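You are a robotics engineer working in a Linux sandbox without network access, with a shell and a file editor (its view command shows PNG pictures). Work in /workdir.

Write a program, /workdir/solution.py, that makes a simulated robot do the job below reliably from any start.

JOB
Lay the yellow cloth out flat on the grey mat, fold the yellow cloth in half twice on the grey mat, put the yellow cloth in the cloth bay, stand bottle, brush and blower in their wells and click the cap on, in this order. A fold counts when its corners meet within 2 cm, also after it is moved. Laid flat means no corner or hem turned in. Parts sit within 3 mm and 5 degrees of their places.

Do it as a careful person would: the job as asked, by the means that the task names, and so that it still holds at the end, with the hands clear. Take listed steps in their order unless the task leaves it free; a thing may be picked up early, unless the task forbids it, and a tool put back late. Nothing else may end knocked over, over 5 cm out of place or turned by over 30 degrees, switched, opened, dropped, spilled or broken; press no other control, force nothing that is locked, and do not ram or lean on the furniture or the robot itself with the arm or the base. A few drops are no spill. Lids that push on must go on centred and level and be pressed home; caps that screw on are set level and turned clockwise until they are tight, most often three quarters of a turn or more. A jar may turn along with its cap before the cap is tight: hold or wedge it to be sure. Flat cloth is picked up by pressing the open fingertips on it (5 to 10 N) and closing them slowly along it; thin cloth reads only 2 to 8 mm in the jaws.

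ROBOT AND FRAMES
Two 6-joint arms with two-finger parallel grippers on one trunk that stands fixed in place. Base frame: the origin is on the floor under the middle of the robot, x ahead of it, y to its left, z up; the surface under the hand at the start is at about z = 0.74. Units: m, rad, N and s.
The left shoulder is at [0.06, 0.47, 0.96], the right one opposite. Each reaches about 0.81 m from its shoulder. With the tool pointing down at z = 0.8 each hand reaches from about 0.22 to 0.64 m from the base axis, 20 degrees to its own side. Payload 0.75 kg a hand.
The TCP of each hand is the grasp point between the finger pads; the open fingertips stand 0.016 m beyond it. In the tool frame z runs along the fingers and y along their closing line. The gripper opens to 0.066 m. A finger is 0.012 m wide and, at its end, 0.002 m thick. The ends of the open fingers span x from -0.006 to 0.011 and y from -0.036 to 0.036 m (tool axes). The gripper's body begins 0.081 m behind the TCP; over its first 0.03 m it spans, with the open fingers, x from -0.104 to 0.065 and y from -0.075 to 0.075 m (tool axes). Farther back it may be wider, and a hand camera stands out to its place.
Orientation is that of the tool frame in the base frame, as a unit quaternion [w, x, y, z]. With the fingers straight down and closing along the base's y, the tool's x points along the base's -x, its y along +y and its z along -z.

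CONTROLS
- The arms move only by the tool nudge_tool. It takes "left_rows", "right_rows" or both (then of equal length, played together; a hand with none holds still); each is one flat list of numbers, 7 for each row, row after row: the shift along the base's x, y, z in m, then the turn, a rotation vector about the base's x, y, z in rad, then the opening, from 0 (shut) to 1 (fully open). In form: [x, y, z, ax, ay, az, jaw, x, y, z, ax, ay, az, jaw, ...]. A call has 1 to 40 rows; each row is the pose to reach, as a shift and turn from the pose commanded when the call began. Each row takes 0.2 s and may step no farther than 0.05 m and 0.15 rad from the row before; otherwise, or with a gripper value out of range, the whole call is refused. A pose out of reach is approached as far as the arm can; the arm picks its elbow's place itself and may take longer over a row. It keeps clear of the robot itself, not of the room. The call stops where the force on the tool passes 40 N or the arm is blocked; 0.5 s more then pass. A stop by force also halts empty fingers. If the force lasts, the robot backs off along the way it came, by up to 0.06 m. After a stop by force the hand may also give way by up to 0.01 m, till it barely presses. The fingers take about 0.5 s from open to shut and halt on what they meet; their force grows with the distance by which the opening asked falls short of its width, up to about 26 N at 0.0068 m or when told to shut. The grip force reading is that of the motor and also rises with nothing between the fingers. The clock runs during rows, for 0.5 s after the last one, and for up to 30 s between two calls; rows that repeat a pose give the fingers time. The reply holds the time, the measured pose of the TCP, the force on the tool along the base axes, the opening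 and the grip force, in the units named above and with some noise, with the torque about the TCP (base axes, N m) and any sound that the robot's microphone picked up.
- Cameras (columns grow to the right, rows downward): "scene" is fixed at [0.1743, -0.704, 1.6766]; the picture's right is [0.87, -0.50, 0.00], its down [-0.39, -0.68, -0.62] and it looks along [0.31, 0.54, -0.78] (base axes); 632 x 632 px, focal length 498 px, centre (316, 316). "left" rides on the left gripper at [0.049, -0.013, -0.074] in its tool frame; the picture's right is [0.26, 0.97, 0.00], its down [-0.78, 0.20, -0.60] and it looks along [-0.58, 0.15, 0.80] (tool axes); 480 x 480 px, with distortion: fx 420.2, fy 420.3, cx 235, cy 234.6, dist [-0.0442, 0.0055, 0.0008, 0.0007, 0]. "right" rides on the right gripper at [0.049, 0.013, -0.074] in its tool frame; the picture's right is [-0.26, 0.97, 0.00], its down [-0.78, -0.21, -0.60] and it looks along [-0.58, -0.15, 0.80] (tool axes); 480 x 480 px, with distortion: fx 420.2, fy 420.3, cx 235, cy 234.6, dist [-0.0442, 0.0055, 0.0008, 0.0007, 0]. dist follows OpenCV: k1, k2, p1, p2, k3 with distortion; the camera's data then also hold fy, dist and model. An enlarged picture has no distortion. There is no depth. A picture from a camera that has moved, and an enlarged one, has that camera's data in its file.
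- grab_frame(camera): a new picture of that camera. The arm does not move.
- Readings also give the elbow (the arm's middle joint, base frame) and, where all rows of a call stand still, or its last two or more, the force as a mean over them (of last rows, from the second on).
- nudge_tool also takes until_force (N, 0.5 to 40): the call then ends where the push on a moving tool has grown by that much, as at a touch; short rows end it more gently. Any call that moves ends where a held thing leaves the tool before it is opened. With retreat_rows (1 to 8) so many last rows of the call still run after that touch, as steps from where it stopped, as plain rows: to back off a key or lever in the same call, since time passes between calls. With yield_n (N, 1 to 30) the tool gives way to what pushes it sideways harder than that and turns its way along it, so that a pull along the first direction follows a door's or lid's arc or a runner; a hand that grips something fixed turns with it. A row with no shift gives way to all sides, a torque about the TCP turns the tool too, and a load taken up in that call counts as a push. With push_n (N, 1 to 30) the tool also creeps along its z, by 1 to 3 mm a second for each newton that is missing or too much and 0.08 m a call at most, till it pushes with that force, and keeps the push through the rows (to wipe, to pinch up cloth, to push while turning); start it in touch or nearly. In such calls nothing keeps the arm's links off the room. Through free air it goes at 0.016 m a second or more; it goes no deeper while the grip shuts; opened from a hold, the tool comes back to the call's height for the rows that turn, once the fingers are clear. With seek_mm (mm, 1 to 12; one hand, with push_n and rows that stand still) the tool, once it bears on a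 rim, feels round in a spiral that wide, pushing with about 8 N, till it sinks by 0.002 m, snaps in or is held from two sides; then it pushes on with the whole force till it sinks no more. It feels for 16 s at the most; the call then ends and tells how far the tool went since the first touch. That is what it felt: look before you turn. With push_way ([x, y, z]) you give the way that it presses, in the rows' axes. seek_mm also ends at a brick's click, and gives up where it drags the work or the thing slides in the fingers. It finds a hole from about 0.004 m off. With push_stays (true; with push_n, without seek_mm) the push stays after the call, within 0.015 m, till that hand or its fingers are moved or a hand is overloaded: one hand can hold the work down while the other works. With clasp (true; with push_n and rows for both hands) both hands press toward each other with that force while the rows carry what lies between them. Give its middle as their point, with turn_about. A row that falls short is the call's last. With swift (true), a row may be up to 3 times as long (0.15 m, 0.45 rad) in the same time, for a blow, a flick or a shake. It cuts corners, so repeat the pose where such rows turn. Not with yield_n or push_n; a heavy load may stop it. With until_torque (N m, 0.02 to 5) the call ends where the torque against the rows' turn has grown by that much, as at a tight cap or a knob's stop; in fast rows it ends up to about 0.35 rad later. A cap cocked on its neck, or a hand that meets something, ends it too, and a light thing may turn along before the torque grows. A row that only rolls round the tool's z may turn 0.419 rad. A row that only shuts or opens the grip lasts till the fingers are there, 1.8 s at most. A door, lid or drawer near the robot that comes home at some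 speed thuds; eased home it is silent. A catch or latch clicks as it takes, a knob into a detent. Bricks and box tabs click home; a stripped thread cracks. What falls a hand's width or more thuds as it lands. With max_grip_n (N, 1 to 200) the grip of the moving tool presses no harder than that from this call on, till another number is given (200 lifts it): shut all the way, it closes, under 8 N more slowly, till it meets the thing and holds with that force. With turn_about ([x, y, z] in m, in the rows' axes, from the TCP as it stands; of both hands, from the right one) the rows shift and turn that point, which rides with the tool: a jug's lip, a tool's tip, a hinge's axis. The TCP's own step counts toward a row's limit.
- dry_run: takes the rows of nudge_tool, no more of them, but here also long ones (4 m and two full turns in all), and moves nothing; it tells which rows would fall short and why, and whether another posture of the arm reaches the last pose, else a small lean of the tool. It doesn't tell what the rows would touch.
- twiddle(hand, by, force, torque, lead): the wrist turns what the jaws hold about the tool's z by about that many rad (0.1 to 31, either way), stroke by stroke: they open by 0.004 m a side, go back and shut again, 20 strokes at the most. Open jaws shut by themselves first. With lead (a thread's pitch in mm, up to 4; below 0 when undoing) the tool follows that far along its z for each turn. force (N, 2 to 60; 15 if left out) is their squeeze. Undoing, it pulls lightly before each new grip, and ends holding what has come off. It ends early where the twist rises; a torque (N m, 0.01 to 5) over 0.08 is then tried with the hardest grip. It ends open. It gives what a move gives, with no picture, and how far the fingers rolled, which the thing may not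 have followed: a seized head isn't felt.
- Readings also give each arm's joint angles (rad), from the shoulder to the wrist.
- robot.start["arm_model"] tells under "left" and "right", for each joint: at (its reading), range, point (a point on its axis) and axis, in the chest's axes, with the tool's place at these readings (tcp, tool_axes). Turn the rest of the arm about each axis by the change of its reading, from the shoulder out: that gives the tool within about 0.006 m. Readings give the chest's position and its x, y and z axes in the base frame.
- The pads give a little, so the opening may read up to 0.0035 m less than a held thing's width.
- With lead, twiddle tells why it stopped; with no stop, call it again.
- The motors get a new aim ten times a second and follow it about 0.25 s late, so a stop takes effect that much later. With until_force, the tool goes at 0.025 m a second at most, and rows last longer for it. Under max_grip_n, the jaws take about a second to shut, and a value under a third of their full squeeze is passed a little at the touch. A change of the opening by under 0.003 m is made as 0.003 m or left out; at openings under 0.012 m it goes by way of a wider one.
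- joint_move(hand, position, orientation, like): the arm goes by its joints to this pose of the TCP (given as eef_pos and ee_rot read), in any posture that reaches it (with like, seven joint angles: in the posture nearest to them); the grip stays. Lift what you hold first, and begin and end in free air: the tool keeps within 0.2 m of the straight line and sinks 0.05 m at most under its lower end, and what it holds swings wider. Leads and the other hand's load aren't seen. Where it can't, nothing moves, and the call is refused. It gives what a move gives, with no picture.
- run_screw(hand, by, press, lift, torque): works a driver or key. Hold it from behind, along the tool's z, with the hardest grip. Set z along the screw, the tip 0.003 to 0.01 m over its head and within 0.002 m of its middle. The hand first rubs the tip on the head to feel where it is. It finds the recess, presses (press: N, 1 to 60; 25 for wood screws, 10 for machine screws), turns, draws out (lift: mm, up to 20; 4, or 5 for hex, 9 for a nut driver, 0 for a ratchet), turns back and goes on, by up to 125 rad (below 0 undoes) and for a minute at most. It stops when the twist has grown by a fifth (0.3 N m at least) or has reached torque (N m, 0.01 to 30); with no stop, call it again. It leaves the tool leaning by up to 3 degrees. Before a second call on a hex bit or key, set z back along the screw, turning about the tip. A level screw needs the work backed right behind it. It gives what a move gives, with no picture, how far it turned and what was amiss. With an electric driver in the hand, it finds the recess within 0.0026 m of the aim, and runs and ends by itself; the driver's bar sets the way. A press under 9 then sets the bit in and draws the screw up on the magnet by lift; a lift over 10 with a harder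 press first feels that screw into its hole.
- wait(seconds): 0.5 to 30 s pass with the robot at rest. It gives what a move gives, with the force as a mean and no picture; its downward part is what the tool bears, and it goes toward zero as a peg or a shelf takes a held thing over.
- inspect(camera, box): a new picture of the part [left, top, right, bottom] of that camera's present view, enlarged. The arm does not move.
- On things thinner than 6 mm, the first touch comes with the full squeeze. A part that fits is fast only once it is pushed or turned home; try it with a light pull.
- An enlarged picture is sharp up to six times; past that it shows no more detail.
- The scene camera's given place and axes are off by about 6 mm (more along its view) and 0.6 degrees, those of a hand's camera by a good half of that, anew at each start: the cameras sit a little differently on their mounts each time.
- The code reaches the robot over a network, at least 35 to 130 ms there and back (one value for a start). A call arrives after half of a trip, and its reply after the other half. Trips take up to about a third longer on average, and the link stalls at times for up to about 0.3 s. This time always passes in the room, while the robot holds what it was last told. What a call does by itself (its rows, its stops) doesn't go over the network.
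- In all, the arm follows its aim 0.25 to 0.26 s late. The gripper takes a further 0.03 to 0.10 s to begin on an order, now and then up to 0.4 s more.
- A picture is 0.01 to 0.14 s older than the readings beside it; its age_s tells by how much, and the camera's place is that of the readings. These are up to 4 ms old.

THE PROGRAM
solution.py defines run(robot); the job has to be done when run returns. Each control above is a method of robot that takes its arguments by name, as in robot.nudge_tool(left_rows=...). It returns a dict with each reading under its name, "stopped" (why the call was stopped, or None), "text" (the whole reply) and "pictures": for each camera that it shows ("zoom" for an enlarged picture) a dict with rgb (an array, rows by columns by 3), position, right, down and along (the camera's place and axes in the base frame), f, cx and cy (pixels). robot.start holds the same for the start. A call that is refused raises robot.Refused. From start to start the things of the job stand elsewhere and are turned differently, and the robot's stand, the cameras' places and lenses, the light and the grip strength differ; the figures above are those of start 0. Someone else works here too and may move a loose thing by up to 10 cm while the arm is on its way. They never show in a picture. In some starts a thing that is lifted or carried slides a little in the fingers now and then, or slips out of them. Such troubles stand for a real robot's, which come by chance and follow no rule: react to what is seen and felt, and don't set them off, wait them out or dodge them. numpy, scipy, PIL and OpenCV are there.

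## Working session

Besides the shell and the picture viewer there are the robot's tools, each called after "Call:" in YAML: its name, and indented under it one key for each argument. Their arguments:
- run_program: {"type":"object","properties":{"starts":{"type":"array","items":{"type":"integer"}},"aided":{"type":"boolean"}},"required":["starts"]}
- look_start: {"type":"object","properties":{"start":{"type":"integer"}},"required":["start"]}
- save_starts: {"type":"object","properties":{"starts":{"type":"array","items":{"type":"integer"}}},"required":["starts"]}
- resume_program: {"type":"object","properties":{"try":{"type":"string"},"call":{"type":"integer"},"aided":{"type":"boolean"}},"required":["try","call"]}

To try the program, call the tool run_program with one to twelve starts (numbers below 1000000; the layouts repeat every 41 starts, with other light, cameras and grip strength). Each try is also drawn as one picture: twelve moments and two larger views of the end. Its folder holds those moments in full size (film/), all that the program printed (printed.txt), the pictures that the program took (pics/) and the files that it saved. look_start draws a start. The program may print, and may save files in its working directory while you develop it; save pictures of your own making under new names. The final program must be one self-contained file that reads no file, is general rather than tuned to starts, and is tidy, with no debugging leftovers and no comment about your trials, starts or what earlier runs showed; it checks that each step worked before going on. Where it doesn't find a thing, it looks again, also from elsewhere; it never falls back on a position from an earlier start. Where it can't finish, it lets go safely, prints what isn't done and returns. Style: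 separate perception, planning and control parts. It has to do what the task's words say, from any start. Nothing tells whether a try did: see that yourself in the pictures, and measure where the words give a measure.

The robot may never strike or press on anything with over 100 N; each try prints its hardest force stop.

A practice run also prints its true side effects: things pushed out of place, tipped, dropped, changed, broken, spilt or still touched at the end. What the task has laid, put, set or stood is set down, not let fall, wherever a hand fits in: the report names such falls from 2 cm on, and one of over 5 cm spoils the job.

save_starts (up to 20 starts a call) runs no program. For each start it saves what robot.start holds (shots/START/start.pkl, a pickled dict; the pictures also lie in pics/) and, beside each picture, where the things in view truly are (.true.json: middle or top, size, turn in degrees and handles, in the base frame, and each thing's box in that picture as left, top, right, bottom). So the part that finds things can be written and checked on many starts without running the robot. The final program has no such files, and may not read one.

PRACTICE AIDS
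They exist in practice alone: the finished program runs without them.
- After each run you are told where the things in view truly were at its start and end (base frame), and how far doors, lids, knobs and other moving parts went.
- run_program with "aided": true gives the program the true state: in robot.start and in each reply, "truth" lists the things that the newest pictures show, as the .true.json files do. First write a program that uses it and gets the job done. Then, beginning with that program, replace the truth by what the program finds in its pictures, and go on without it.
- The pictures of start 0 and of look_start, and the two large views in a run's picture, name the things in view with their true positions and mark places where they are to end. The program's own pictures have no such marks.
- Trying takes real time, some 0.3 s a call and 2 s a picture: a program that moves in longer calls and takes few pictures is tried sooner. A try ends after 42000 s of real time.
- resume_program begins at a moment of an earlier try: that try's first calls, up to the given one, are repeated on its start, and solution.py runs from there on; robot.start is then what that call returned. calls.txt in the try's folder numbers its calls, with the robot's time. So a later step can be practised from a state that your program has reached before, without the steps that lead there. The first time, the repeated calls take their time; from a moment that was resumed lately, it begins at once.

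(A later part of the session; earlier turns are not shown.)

```bash
cd /workdir; cat src/n_cloth.py
```

```text
# ======================================================================================================
# Control: the cloth
# ======================================================================================================
class Tidying:
    """What has been tried on the cloth since it was last laid."""

    def __init__(self):
        self.draws, self.unskews, self.swings, self.swept = 0, 0, 0, set()
        self.way, self.trailed = 1, {}  # of the last draw: its way, and what the faulty corners at its trailing end lacked
        self.laid_skew = None


class ClothWork:
    """Spreads, folds and stows the cloth."""

    def __init__(self, rig):
        self.rig, self.room, self.calibration = rig, rig.room, rig.calibration
        self.middle = self.calibration.mat([0.0, 0.3, TABLE])  # where the cloth is looked for first
        self.worn, self.opposite = [], False  # where corners were last let go, and whether they were opposite ones
        self.turned = False  # whether the last lay turned the cloth over, which leaves the held hem folded on top
        self.tried = Tidying()
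        self.trust_corners = False  # whether the cloth has already been laid anew for a corner that looked blunt
        self.lays = self.shakes = 0  # how often it has been laid since it was last flat, and how often shaken out
        self.missed = LEVEL  # where a close look last failed to show a tip
        self.views = []  # each hand's last picture for an outline
        self.held = {}  # by hand: the bearing that the held tip points to, from the bearing that the hand faces

    # ------------------------------------------------------------------------------------------ looking
    def outline(self, hands=HANDS, distance=0.46, z=TABLE + 0.002):
        """The cloth's outline, from as many pictures as it takes to see all round it."""
        rig, views = self.rig, []
        elsewhere = [self.calibration.mat([x, y, TABLE]) for x, y in ((0, 0), (0, 0.35), (0, -0.3), (0, 0.6), (0.25, 0.35))]
        targets = {hand: self.middle - 0.03 * unit(at_height(self.middle - SHOULDER[hand], 0)) for hand in hands}
        for tries in range(8):
            views += rig.sight(targets, distance, swing=0.4 * (tries % 3 - 1) * (tries > 1))
            outline = Outline(views, self.calibration, z)
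            if not outline.found and not elsewhere:
                break
            wanted = [elsewhere.pop(0)] if not outline.found else [
                gap for gap in outline.gaps() if all(norm(gap - rig.tip(hand)) > 0.12 for hand in self.held)]
            if outline.found:
                self.middle, self.views = outline.centre, list({view.camera: view for view in views}.values())
                if not wanted or tries >= 3:
                    return outline
            targets = {min(hands, key=lambda hand: norm(point - SHOULDER[hand])): point for point in wanted[::-1]}
        raise Failed("the cloth is not to be seen")

    def close_look(self, hand, z=TABLE + 0.004):
        return Outline([self.rig.look(hand)], self.calibration, z)

    def blunt_corners(self, square):
        """The places of the corners that enlarged pictures show cut short."""
        rig, places, self.angles = self.rig, [], []
        views = self.views + [rig.look("scene")]
        for place in (0, 16, 32, 48):
            corner, angles = square.rim[place], {}
            if square.lack[place] > 0.02 or place in self.tried.swept and square.lack[place] < 0.0065:
                continue
            for view in views:
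                if top_view(view, circle(*corner[:2], 0.012, TABLE, 6), self.calibration.arm)[1].all():
                    angle = Outline([rig.magnify(view, corner)], self.calibration, detail=corner).bluntness(corner)
                    self.angles.append((place, view.camera, angle))
                    angles.update({} if angle is None else {view.camera: angle})
            if angles and (min(angles.values()) > 2.16 or angles.get("scene", 0) > 2.27):
                places.append(place)
        return places

    # ------------------------------------------------------------------------------------------ holding
    def holds(self):
        return {hand: Hold.of(hand, self.rig.tool(hand)) for hand in self.held}

    def grips(self, hand, least=0.0006):
        return least < self.rig.opening[hand] < 0.012

    def approach(self, holds, jaws=None):
        """Bring the hands over their holds, open unless `jaws` says otherwise; an idle hand gets out of the way."""
        goals = {hand: self.rig.arm(hand).joints(hover_over(hold)) for hand, hold in holds.items()}
        goals.update({hand: resting_joints(self.room, hand) for hand in HANDS if hand not in holds and hand not in self.held})
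        self.rig.travel(goals, hold=1, jaws=jaws or {hand: 1.0 for hand in holds})

    def touch(self, holds, jaws, push):
        """From the hover, set the fingertips down and press."""
        rig = self.rig
        rig.glide({hand: [hold.pose.shifted(0.016 * UP)] for hand, hold in holds.items()}, 0.08, jaws=jaws)
        rig.settle({hand: hold.pose.shifted(0.013 * UP) for hand, hold in holds.items()}, 0.002, 2)
        rig.glide({hand: [hold.pose.shifted(0.002 * UP)] for hand, hold in holds.items()}, 0.05)
        rig.grip(jaws, 3, push_n=push, push_way=[0, 0, -1])

    def pinch(self, holds, jaws, push=6.0, rows=4):
        """Press the fingertips down and close them over so many rows."""
        rig = self.rig
        self.touch(holds, jaws, push)
        for _ in range(2):
            closing = {hand: [(1e-4 * (k % 2) * UP, LEVEL, max(0, rig.jaw[hand] * (1 - (k + 1) / rows))) for k in range(rows + 2)]
                       for hand in holds}
            if not rig.send(closing):
                break
        self.held.update({hand: 0.0 for hand in holds})

    def slide_jaws(self, stays, jaw, rows, still=1, rise=0.0, lean=0.0, **options):
        """Open or shut the jaws while one finger keeps its place: the one on the side `stays`, by hand.

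        Meanwhile that finger rises by `rise`, and the hand leans towards it by `lean`."""
        rig, tracks, jaws = self.rig, {}, {}
        times = np.minimum(1, np.arange(1, rows + still + 1) / rows)
        for hand, way in stays.items():
            start, first = Hold.of(hand, rig.tool(hand)), max(rig.jaw[hand], rig.opening[hand] / JAW_SPAN)
            side = np.sign(start.pose.r[:, 1] @ way)
            pivot = start.tip + side * max(first * JAW_SPAN, 0.003) / 2 * start.pose.r[:, 1]
            tracks[hand], jaws[hand] = [], first + times * (jaw - first)
            for t, opening in zip(times, jaws[hand] * JAW_SPAN):
                hold = start.at(start.tip, start.lean + lean * t ** 2 * way)
                hold = hold.at(pivot + t ** 2 * rise * UP - side * max(opening, 0.003) / 2 * hold.pose.r[:, 1])
                tracks[hand].append(rig.arm(hand).joints(hold.pose, rig.joints[hand]))
            if any(q is None for q in tracks[hand]):
                return rig.grip({hand: jaw for hand in stays}, rows, **options)
        return rig.play({hand: np.array(track) for hand, track in tracks.items()}, jaws, **options)

    def pinch_tips(self, tips, turn=0.0):
        """Pinch tips of the cloth, after a close look at each; a weak pinch is tried again, deeper and wider."""
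        rig = self.rig
        joints = rig.joints if self.held else None
        plans = {hand: plan_tip_pinch(self.room, hand, tip, turn, joints) for hand, tip in tips.items()}
        if None in plans.values():
            raise Failed("a corner is out of reach")
        holds = {hand: plan[0] for hand, plan in plans.items()}
        self.approach(holds)
        for hand, tip in tips.items():
            close = Outline([rig.look(hand)], self.calibration)
            near = [other for other in (close.tips if close.found else []) if norm(other.point - tip.point) < 0.025]
            if near:
                shift = min(near, key=lambda other: norm(other.point - tip.point) - 0.01 * other.score).point - tip.point
                moved = holds[hand].at(holds[hand].tip + shift)
                holds[hand] = moved if rig.arm(hand).joints(moved.pose) is not None else holds[hand]
            elif (not close.found or norm(close.points - tip.point).min() > 0.035) and norm(tip.point - self.missed) > 0.02:
                self.missed = tip.point
                raise Failed("the corner is no longer there")
        self.pinch(holds, {hand: tip.opening / JAW_SPAN for hand, tip in tips.items()})
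        again = {hand: hold.at(hold.tip - 0.011 * tips[hand].out) for hand, hold in holds.items() if not self.grips(hand, FIRM_PINCH)}
        if again:
            rig.grip({hand: 0.3 for hand in again}, 2)
            rig.withdraw(again, 0.02)
            self.pinch(again, {hand: tips[hand].opening / JAW_SPAN + 0.12 for hand in again}, 8.0)
        if not all(self.grips(hand) for hand in holds):
            raise Failed("a pinch came up empty")
        self.held.update({hand: bearing(tip.out) - holds[hand].facing for hand, tip in tips.items()})

    def carry(self, stages, speed=0.14):
        """Move the holding hands through stages; fails if the cloth leaves one of them."""
        rig = self.rig
        poses = plan_carry(self.room, rig.joints, stages)
        for _ in range(3):
            stopped = rig.glide(poses, speed)
            if not all(self.grips(hand) for hand in poses):
                raise Failed("the cloth slipped out")
            if not stopped:
                return
            reached = np.sum([[rig.tool(hand).gap(pose)[0] for pose in way] for hand, way in poses.items()], 0).argmin()
            poses = {hand: way[min(reached + 1, len(way) - 1):] for hand, way in poses.items()}
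        raise Failed("the hands were stopped: " + stopped)

    def lay(self, ends, way, length, travel, trail, fullness=1.6, speed=0.11):
        """Lift the cloth clear, and lay it along `way` until the hands are at `ends`."""
        for less in np.arange(0, 0.12, 0.015):
            stages = lay_stages(ends, way, length, travel - less, trail, fullness)
            if can_hold(self.room, stages[0]):
                break
        rising = blend(self.holds(), stages[0], 0.15)
        self.carry([{hand: hold.at(at_height(hold.tip, stages[0][hand].tip[2])) for hand, hold in rising.items()}, stages[0]])
        self.rig.wait(0.8)
        self.carry(stages[1:], speed)

    def release(self, jaw, away=None):
        """Open the holding hands, each moving `away` meanwhile, and draw them back along their fingers."""
        rig, hands = self.rig, list(self.held)
        self.held = {}
        if away:
            rig.shift({hand: [away[hand]] for hand in hands}, 0.03, {hand: jaw for hand in hands})
        else:
            rig.grip({hand: jaw for hand in hands}, 2)
        rig.withdraw(hands)

    def put_down(self):
        """After a failure: lower what is still held to the table, and let go."""
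        empty = {hand: self.held.pop(hand) for hand in list(self.held) if not self.grips(hand)}
        if empty:
            self.rig.grip({hand: 0.5 for hand in empty})
            self.rig.withdraw(empty)
        if len(self.held) == 1:
            self.rig.rest(*(hand for hand in HANDS if hand not in self.held))
        holds = self.holds()
        if holds:
            middle = np.mean([hold.tip for hold in holds.values()], 0)
            height = middle[2] - TABLE
            goal = np.array([self.calibration.mat.p[0] - 0.08, 0.0 if len(holds) == 2 else -0.1 * SIDE[next(iter(holds))], 0.0])
            shift = at_height(goal - middle, 0) * min(1.0, height / 0.1) if height > 0.03 else LEVEL
            self.carry([{hand: hold.at(at_height(hold.tip + shift, TABLE + 0.012)) for hand, hold in holds.items()}])
            self.worn, self.opposite = [self.rig.tip(hand) for hand in holds], False
            self.release(0.6)

    # ---------------------------------------------------------------------------------------- spreading
    def span(self):
        return norm(self.rig.tip("left") - self.rig.tip("right"))

    def corner_holds(self, middle, way, span, height):
        """Holds for two corners that lead the cloth along `way`, each hand turned as its corner would have it."""
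        holds = {}
        for hand, hold in self.holds().items():
            tip = at_height(middle - SIDE[hand] * span / 2 * LEFTWARD, TABLE + height)
            facing = hold.facing + wrap(bearing(way - SIDE[hand] * LEFTWARD) - hold.facing - self.held[hand])
            home = bearing(tip - SHOULDER[hand])
            holds[hand] = Hold(tip, np.clip(facing, home - 2.2, home + 2.2))
        return holds

    def take_from_heap(self, outline):
        """Draw the held corner, or else the likeliest, out to the right, and take the end of the hem that trails from it as well."""
        rig, place = self.rig, np.array([self.calibration.mat.p[0] - 0.07, -0.03, TABLE])
        if not self.held:
            self.pinch_tips(first_corner(self.room, outline, self.worn))
        if "left" in self.held:
            self.drag("left", place + 0.012 * UP, 0.1)
            self.release(0.6)
            self.middle = place + 0.12 * LEFTWARD
            self.pinch_tips({"right": self.outline(["left"], 0.4).tip_near(place - 0.02 * LEFTWARD)})
        for hang in (True,) if self.worn else (False, True):
            self.drag("right", place - (0.17 if hang else 0.07) * LEFTWARD + 0.07 * UP, 0.07, 0.5 * LEFTWARD, hang)
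            self.middle = at_height(rig.tip("right") + 0.17 * LEFTWARD, TABLE)
            outline = self.outline(["left"], 0.42)
            tip = second_corner(self.room, outline, rig.tip("right"), rig.joints, hang)
            if tip is not None:
                self.pinch_tips({"left": tip})
                return outline
        raise Failed("no second corner is in reach")

    def drag(self, hand, goal, lift, lean=LEVEL, hang=False):
        """Lift a held tip and draw it to the goal, where it points to the right. With `hang`, the cloth first hangs from it."""
        hold = self.holds()[hand]
        home = bearing(goal - SHOULDER[hand])
        end = Hold(goal, np.clip(hold.facing + wrap(-np.pi / 2 - hold.facing - self.held[hand]), home - 1.9, home + 1.9), lean)
        if hang:
            self.lay({hand: end}, -LEFTWARD, 0.29, 0.36, 0.0, speed=0.16)
        else:
            ways = [hold.towards(end, t) for t in (0.25, 0.7)]
            self.carry([{hand: way.at(at_height(way.tip, TABLE + lift))} for way in ways] + [{hand: end}])

    def stretch(self, middle, way):
        """Draw the two held corners apart until the cloth between them is taut. Gives their distance."""
        self.carry([self.corner_holds(middle, way, max(0.2, min(self.span(), 0.27)), 0.1)])
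        for _ in range(10):
            before = self.span()
            self.rig.grip({"left": 0.0}, 10, push_n=3, push_way=[0, 1, 0])
            if not all(self.grips(hand) for hand in HANDS):
                raise Failed("the cloth slipped out")
< truncated lines 254-364 >
..., 0, 8))
        if self.turned:  # the corners that are to be held next must be open
            ears = [place for place in faults if place % 16 == 0 and 0.012 < lack[place] < 0.035 and square.support > 0.55
                    and all(norm(square.rim[place] - point) > 0.09 for point in self.worn)]
            self.sweep_corners(square, ears) or self.lay_anew(outline, square)
            return False
        hopeless = tried.swings or square.support < 0.42 or max(lack[8], lack[40]) > 0.025
        ears = [place for place in faults if place % 16 == 0 and lack[place] < 0.04 and (place in tried.trailed or tried.draws >= 2)]
        if not hopeless and self.sweep_corners(square, ears):
            return False
        blunt = [] if hopeless or self.trust_corners or square.support < 0.6 or faults and not tried.draws else self.blunt_corners(square)
        stuck = any(lack[place] > max(0.0125, 0.8 * before) for place, before in tried.trailed.items())
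        if hopeless or stuck or blunt and tried.draws >= 2 or faults and lack.max() > (0.07, 0.05, 0.035, 0.02, 0)[min(tried.draws, 4)]:
            self.trust_corners |= bool(blunt) and not faults
            self.lay_anew(outline, square)
            return False
        tried.laid_skew = square.skew if tried.laid_skew is None else tried.laid_skew
        skew = square.skew + np.clip(0.8 * tried.laid_skew, -0.0175, 0.0175)  # some of the skew comes back in folding
        if faults or blunt or (not tried.draws and lack.max() > 0.006) or (tried.draws < 6 and not self.on_mat(outline.points)):
            self.draw_over(outline, square, faults + blunt)
        elif abs(skew) > 0.016 and tried.unskews < 2:
            tried.unskews += 1
            self.stroke(plan_unskew(self.room, outline, square, skew + 0.019 * np.sign(skew)))
        else:
            return True
        return False

    def spread(self, deadline):
        """Lay the cloth and tidy it, again and again, until it is flat on the mat. Gives its outline."""
        self.tried, self.trust_corners, self.lays = Tidying(), False, 0
        while self.rig.clock < deadline:
            outline = self.outline()
            trusted = -unit(np.mean(self.worn, 0) - outline.centre) if self.worn and not self.tried.draws else self.tried.way * AHEAD
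            square = Square(outline, trusted) if outline.area > 0.62 * CLOTH_SIDE ** 2 else None
            try:
                if square is None or square.support < 0.3:
                    self.lay_anew(outline, None)
                elif self.tidy(outline, square):
                    return outline
            except Failed as trouble:
                print("spreading:", trouble)
                self.put_down()
        raise Failed("the cloth does not lie flat")

    # ------------------------------------------------------------------------------------------ folding
    def fold_first(self, outline):
        """Pinch the cloth at the middles of its left and right edges, lift it, turn it, and lay both halves down together.

        The strip then points at the robot, with its fold on the right."""
        sheet = Sheet(outline)
        near_right, far_right, far_left, near_left = sheet.corners
        edges = {"left": (near_left + far_left) / 2, "right": (near_right + far_right) / 2}
        drift = {"left": 0.0018, "right": 0.0055}  # of a pinch, ahead
        points = {hand: edge + SIDE[hand] * 0.011 * sheet.across - drift[hand] * sheet.ahead for hand, edge in edges.items()}
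        holds = plan_fold_pinches(self.room, points, np.pi / 2)
        self.approach(holds)
        offsets = [self.close_look(hand).offset(edge, -SIDE[hand] * sheet.across) for hand, edge in edges.items()]
        if any(offset is None or abs(offset) > 0.008 for offset in offsets):
            raise Failed("the cloth is no longer there")
        self.pinch(holds, {hand: 0.52 for hand in HANDS})
        self.rig.shift({hand: [0.012 * UP] for hand in HANDS}, 0.02)
        if not all(self.grips(hand) for hand in holds):
            raise Failed("a pinch came up empty")
        holds = self.holds()
        self.set_fold(holds)
        self.lay_strip(holds)
        self.release(0.2, {hand: -0.004 * LEFTWARD for hand in HANDS})

    def set_fold(self, holds):
        """Lay both halves down where the fingers can lean back at them, and then bend them back at the fingertips.

        A pinch leaves them splayed, and the half that leads would buckle if it were laid by upright fingers."""
        way, farthest = heading(np.pi + 0.72), min(0.645, room_ahead(self.room, (-0.1, -0.02), 0.028))
        ends = fold_holds(holds, np.array([farthest - 0.227, -0.062, TABLE + 0.011]), way)
        self.lay(ends, way, 0.14, 0.175, 0.6, 1.0)
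        self.carry([{hand: end.at(end.tip + 0.025 * way - 0.005 * UP, end.lean + 0.4 * way) for hand, end in ends.items()}], 0.06)

    def lay_strip(self, holds):
        crease = strip_place(self.room)
        self.lay(fold_holds(holds, crease + 0.01 * UP, -LEFTWARD), -LEFTWARD, 0.14, 0.175, 0.45, 1.0)
        self.middle = crease + 0.065 * LEFTWARD

    def place_strip(self, outline):
        """The strip's outline, after drawing it back to where both hands reach its ends if it has left that place."""
        strokes = plan_strip_drag(self.room, Sheet(outline))
        if strokes is None:
            return outline
        self.stroke(strokes)
        self.middle = strip_place(self.room) + 0.065 * LEFTWARD
        return self.outline(distance=0.38)

    def scoop(self, hand, scoop, skim):
        """From the hover, feel for the mat, skim over it in under the edge, and shut the upper finger on the cloth."""
        rig, floor = self.rig, 0.0
        rig.glide({hand: [scoop.pose(-0.016, 0.012)]}, 0.08)
        for _ in range(2):
            aim = floor - 0.003
            rig.glide({hand: [scoop.pose(-0.016, aim)]}, 0.04)
            floor = rig.tip(hand)[2] - scoop.pose(0, 0)(TIP)[2]
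            if floor > aim + 0.0015:
                break
        for depth in (-0.013, scoop.depth / 2, scoop.depth):
            rig.glide({hand: [scoop.pose(depth, floor + skim + 0.25 * max(0, depth - 0.008))]}, 0.03)
        if self.slide_jaws({hand: -scoop.inward}, 0.0, 4, still=2, rise=0.003):
            rig.grip({hand: 0.0}, 2)
        self.held[hand] = 0.0

    def clamp(self, hand, scoop, thinnest, thickest):
        """Scoop, each time skimming lower, until the jaws read a thickness between these."""
        rig = self.rig
        for skim in (0.001, -0.001, -0.002):
            if hand in self.held:
                self.slip_out(hand, scoop, 0.0)
                rig.glide({hand: [scoop.hover]}, 0.06, jaws={hand: scoop.opening / JAW_SPAN})
            self.scoop(hand, scoop, skim)
            if thinnest < rig.opening[hand] < thickest:
                break

    def clamp_corner(self, strip):
        """Clamp both layers of the strip's open near corner with the left hand. Gives the scoop.

        They lie too flat for that, so the right hand first gathers them into an arch."""
        rig, way, across, corner = self.rig, strip.ahead, strip.across, strip.corners[3]
        spare = np.clip(2 * (strip.sides[3] - STRIP_WIDTH), 0, 0.012)  # how far one layer may lie short of the other
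        for look in (True, False):
            scoop = plan_scoop(self.room, "left", (0.15, 0.0, 0.3, -0.15, -0.3), corner + 0.029 * way, -across, way, 0.03 + spare, 0.014 + spare)
            helper = Hold(scoop.edge - (0.027 + scoop.depth) * across, bearing(across), 0.45 * across)
            if look:
                rig.travel({"left": rig.arm("left").joints(scoop.hover), "right": rig.arm("right").joints(hover_over(helper))},
                           hold=1, jaws={"left": scoop.opening / JAW_SPAN, "right": 1.0})
                corner = self.close_look("right").corner(corner, -way, across)
                if corner is None:
                    raise Failed("the cloth is no longer there")
        self.touch({"right": helper}, {"right": 0.76}, 6.0)
        rig.grip({"right": 0.545}, 3)
        self.clamp("left", scoop, 0.0018, 0.0055)
        rig.shift({"right": [0.006 * UP]}, 0.03)
        rig.grip({"right": 1.0})
        rig.withdraw(["right"])
        if not self.grips("left"):
            raise Failed("a clamp came up empty")
        return scoop

    def fold_second(self, outline):
        """Turn the strip's near end over on to its far end, with a clamp on each side."""
        rig, strip = self.rig, Sheet(outline)
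        way, across = strip.ahead, strip.across
        left = self.clamp_corner(strip)
        right = Scoop(strip.corners[0] + 0.024 * way, across, way, 0.036, 0.03, slant=0.0)
        self.pinch_edge("right", right.edge, across, right.opening / JAW_SPAN)
        rig.glide({"left": [rig.tool("left").shifted(0.008 * UP + 0.004 * across)],
                   "right": [plan_lean_over(self.room, "right", rig.tip("right") + 0.012 * UP - 0.008 * across, right)]}, 0.06)
        overhang = 0.024 * way + (0.012 + left.depth / 2) * across  # of the held corners beyond the left fingertips, in the end
        corner = strip.corners[2] - 0.009 * way - 0.007 * across
        back, flips = plan_flips(self.room, rig.joints, {"left": left, "right": right}, corner - overhang)
        if back:
            rig.shift({hand: [-back * way] for hand in HANDS}, 0.05)
        rig.glide({hand: poses[:-2] for hand, poses in flips.items()}, 0.1)
        self.meet_corner({hand: poses[-2:] for hand, poses in flips.items()}, corner - back * way, strip)
        if not all(self.grips(hand) for hand in HANDS):
            raise Failed("the cloth slipped out")
        self.let_out(left, right)
        self.middle = strip.centre + CLOTH_SIDE / 4 * way

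    def meet_corner(self, ways, expected, strip):
        """Come down along these poses, shifted by as much as the strip's far corner is seen to have moved."""
        rig = self.rig
        seen = far_corner(rig.look("left"), expected, strip.ahead, strip.across)
        moved = LEVEL if seen is None else at_height(seen - expected, 0)
        for by in np.linspace(moved * min(1.0, 0.02 / (norm(moved) + 1e-9)), LEVEL, 4):
            shifted = {hand: [pose.shifted(by) for pose in way] for hand, way in ways.items()}
            if all(straight_path(rig.arm(hand), rig.joints[hand], way) is not None for hand, way in shifted.items()):
                break
        rig.glide(shifted, 0.06, hold=1)

    def let_out(self, left, right):
        """Let the folded side go first, then the corners."""
        self.slip_out("right", right, 0.022)
        self.slip_out("left", left, 0.004)
        self.rig.shift({hand: [0.028 * UP + share * left.inward for share in (0, -0.01, -0.02)] for hand in HANDS}, 0.06)
        self.rig.withdraw(HANDS, 0.03)

    def slip_out(self, hand, scoop, rise):
        """Open a clamp a little, and draw it out sideways."""
        del self.held[hand]
        self.slide_jaws({hand: -scoop.inward}, 0.25, 3)
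        self.rig.shift({hand: [rise * UP - (scoop.depth + 0.016) * unit(at_height(self.rig.tool(hand).r[:, 2], 0))]}, 0.04)

    def pinch_edge(self, hand, edge, inward, jaw):
        """Press one fingertip on the cloth and keep it there, while the other pushes the edge against it."""
        rig = self.rig
        for push in (6.0, 5.0, 7.0):
            self.approach({hand: plan_edge_pinch(self.room, hand, edge, inward, jaw * JAW_SPAN)})
            offset = self.close_look(hand, z=TABLE + 0.008).offset(edge, -inward, 0.012)
            if offset is None:
                raise Failed("the cloth is no longer there")
            self.touch({hand: plan_edge_pinch(self.room, hand, edge - offset * inward, inward, jaw * JAW_SPAN)}, {hand: jaw}, push)
            self.slide_jaws({hand: inward}, 0.0, 7, still=2, lean=0.2)
            if self.grips(hand):
                self.held[hand] = 0.0
                return
            rig.shift({hand: [0.006 * UP]}, 0.03, {hand: max(0.3, rig.opening[hand] / JAW_SPAN)})
            rig.withdraw([hand], 0.04)
        raise Failed("a pinch came up empty")

    # ------------------------------------------------------------------------------------------ stowing
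    def clamp_square(self, square):
        """Clamp all layers of the folded cloth at its closed corner, while the left hand holds it down if it can. Gives the scoop."""
        rig, corner, inward = self.rig, square.corners[0], unit(square.ahead + square.across)
        points = [corner + across * square.across + ahead * square.ahead for ahead in (0.075, 0.05, 0.025) for across in (0.11, 0.13)]
        pin = plan_pin(self.room, "left", points, -0.3 * square.across)
        aside = rig.arm("left").joints(hover_over(pin)) if pin else resting_joints(self.room, "left")
        for look in (True, False):
            scoop = plan_scoop(self.room, "right", (0.15, 0.3, 0.45, 0.6), corner, inward, np.cross(inward, UP), 0.048, 0.034)
            if look:
                rig.travel({"right": rig.arm("right").joints(scoop.hover), "left": aside},
                           hold=1, jaws={"right": scoop.opening / JAW_SPAN, "left": 0.0})
                seen = self.close_look("right").corner(corner, -square.ahead, -square.across)
                if seen is None:
                    raise Failed("the cloth is no longer there")
                corner = (corner + seen) / 2 if norm(seen - corner) < 0.012 else seen
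        if pin:
            self.touch({"left": pin}, {"left": 0.0}, 5.0)
        self.clamp("right", scoop, 0.0028, 0.011)
        if pin:
            rig.withdraw(["left"], 0.08)
        if not self.grips("right"):
            raise Failed("a clamp came up empty")
        return scoop

    def stow(self, outline):
        """Take the folded cloth by its closed corner, and draw it over the case's wall into the bay."""
        scoop = self.clamp_square(Sheet(outline))
        self.carry(stow_stages(self.room, self.holds()["right"], scoop.slant), 0.08)
        self.release(0.35, {"right": 0.004 * UP - 0.006 * unit(self.holds()["right"].lean)})
        self.middle = self.room.case([0, 0, TABLE])

    def shake_out(self, outline, corner):
        """Lift badly folded cloth by its top layer near an open corner, so that it falls open, and lay it like a heap."""
        rig, sheet, self.shakes = self.rig, Sheet(outline), self.shakes + 1
        hold = plan_shake(self.room, sheet, corner)
        self.approach({"right": hold})
        for jaw, push in ((0.6, 6.0), (0.75, 8.0), (0.5, 10.0)):
            if self.held:
                rig.grip({"right": 0.3}, 2)
                rig.withdraw(["right"], 0.02)
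            self.pinch({"right": hold}, {"right": jaw}, push)
            if self.grips("right", FIRM_PINCH):
                break
        if not self.grips("right"):
            raise Failed("a pinch came up empty")
        self.held["right"], self.worn = bearing(sheet.corners[corner] - sheet.centre) - hold.facing, [hold.tip]
        self.spread_once(outline, None, False)
```

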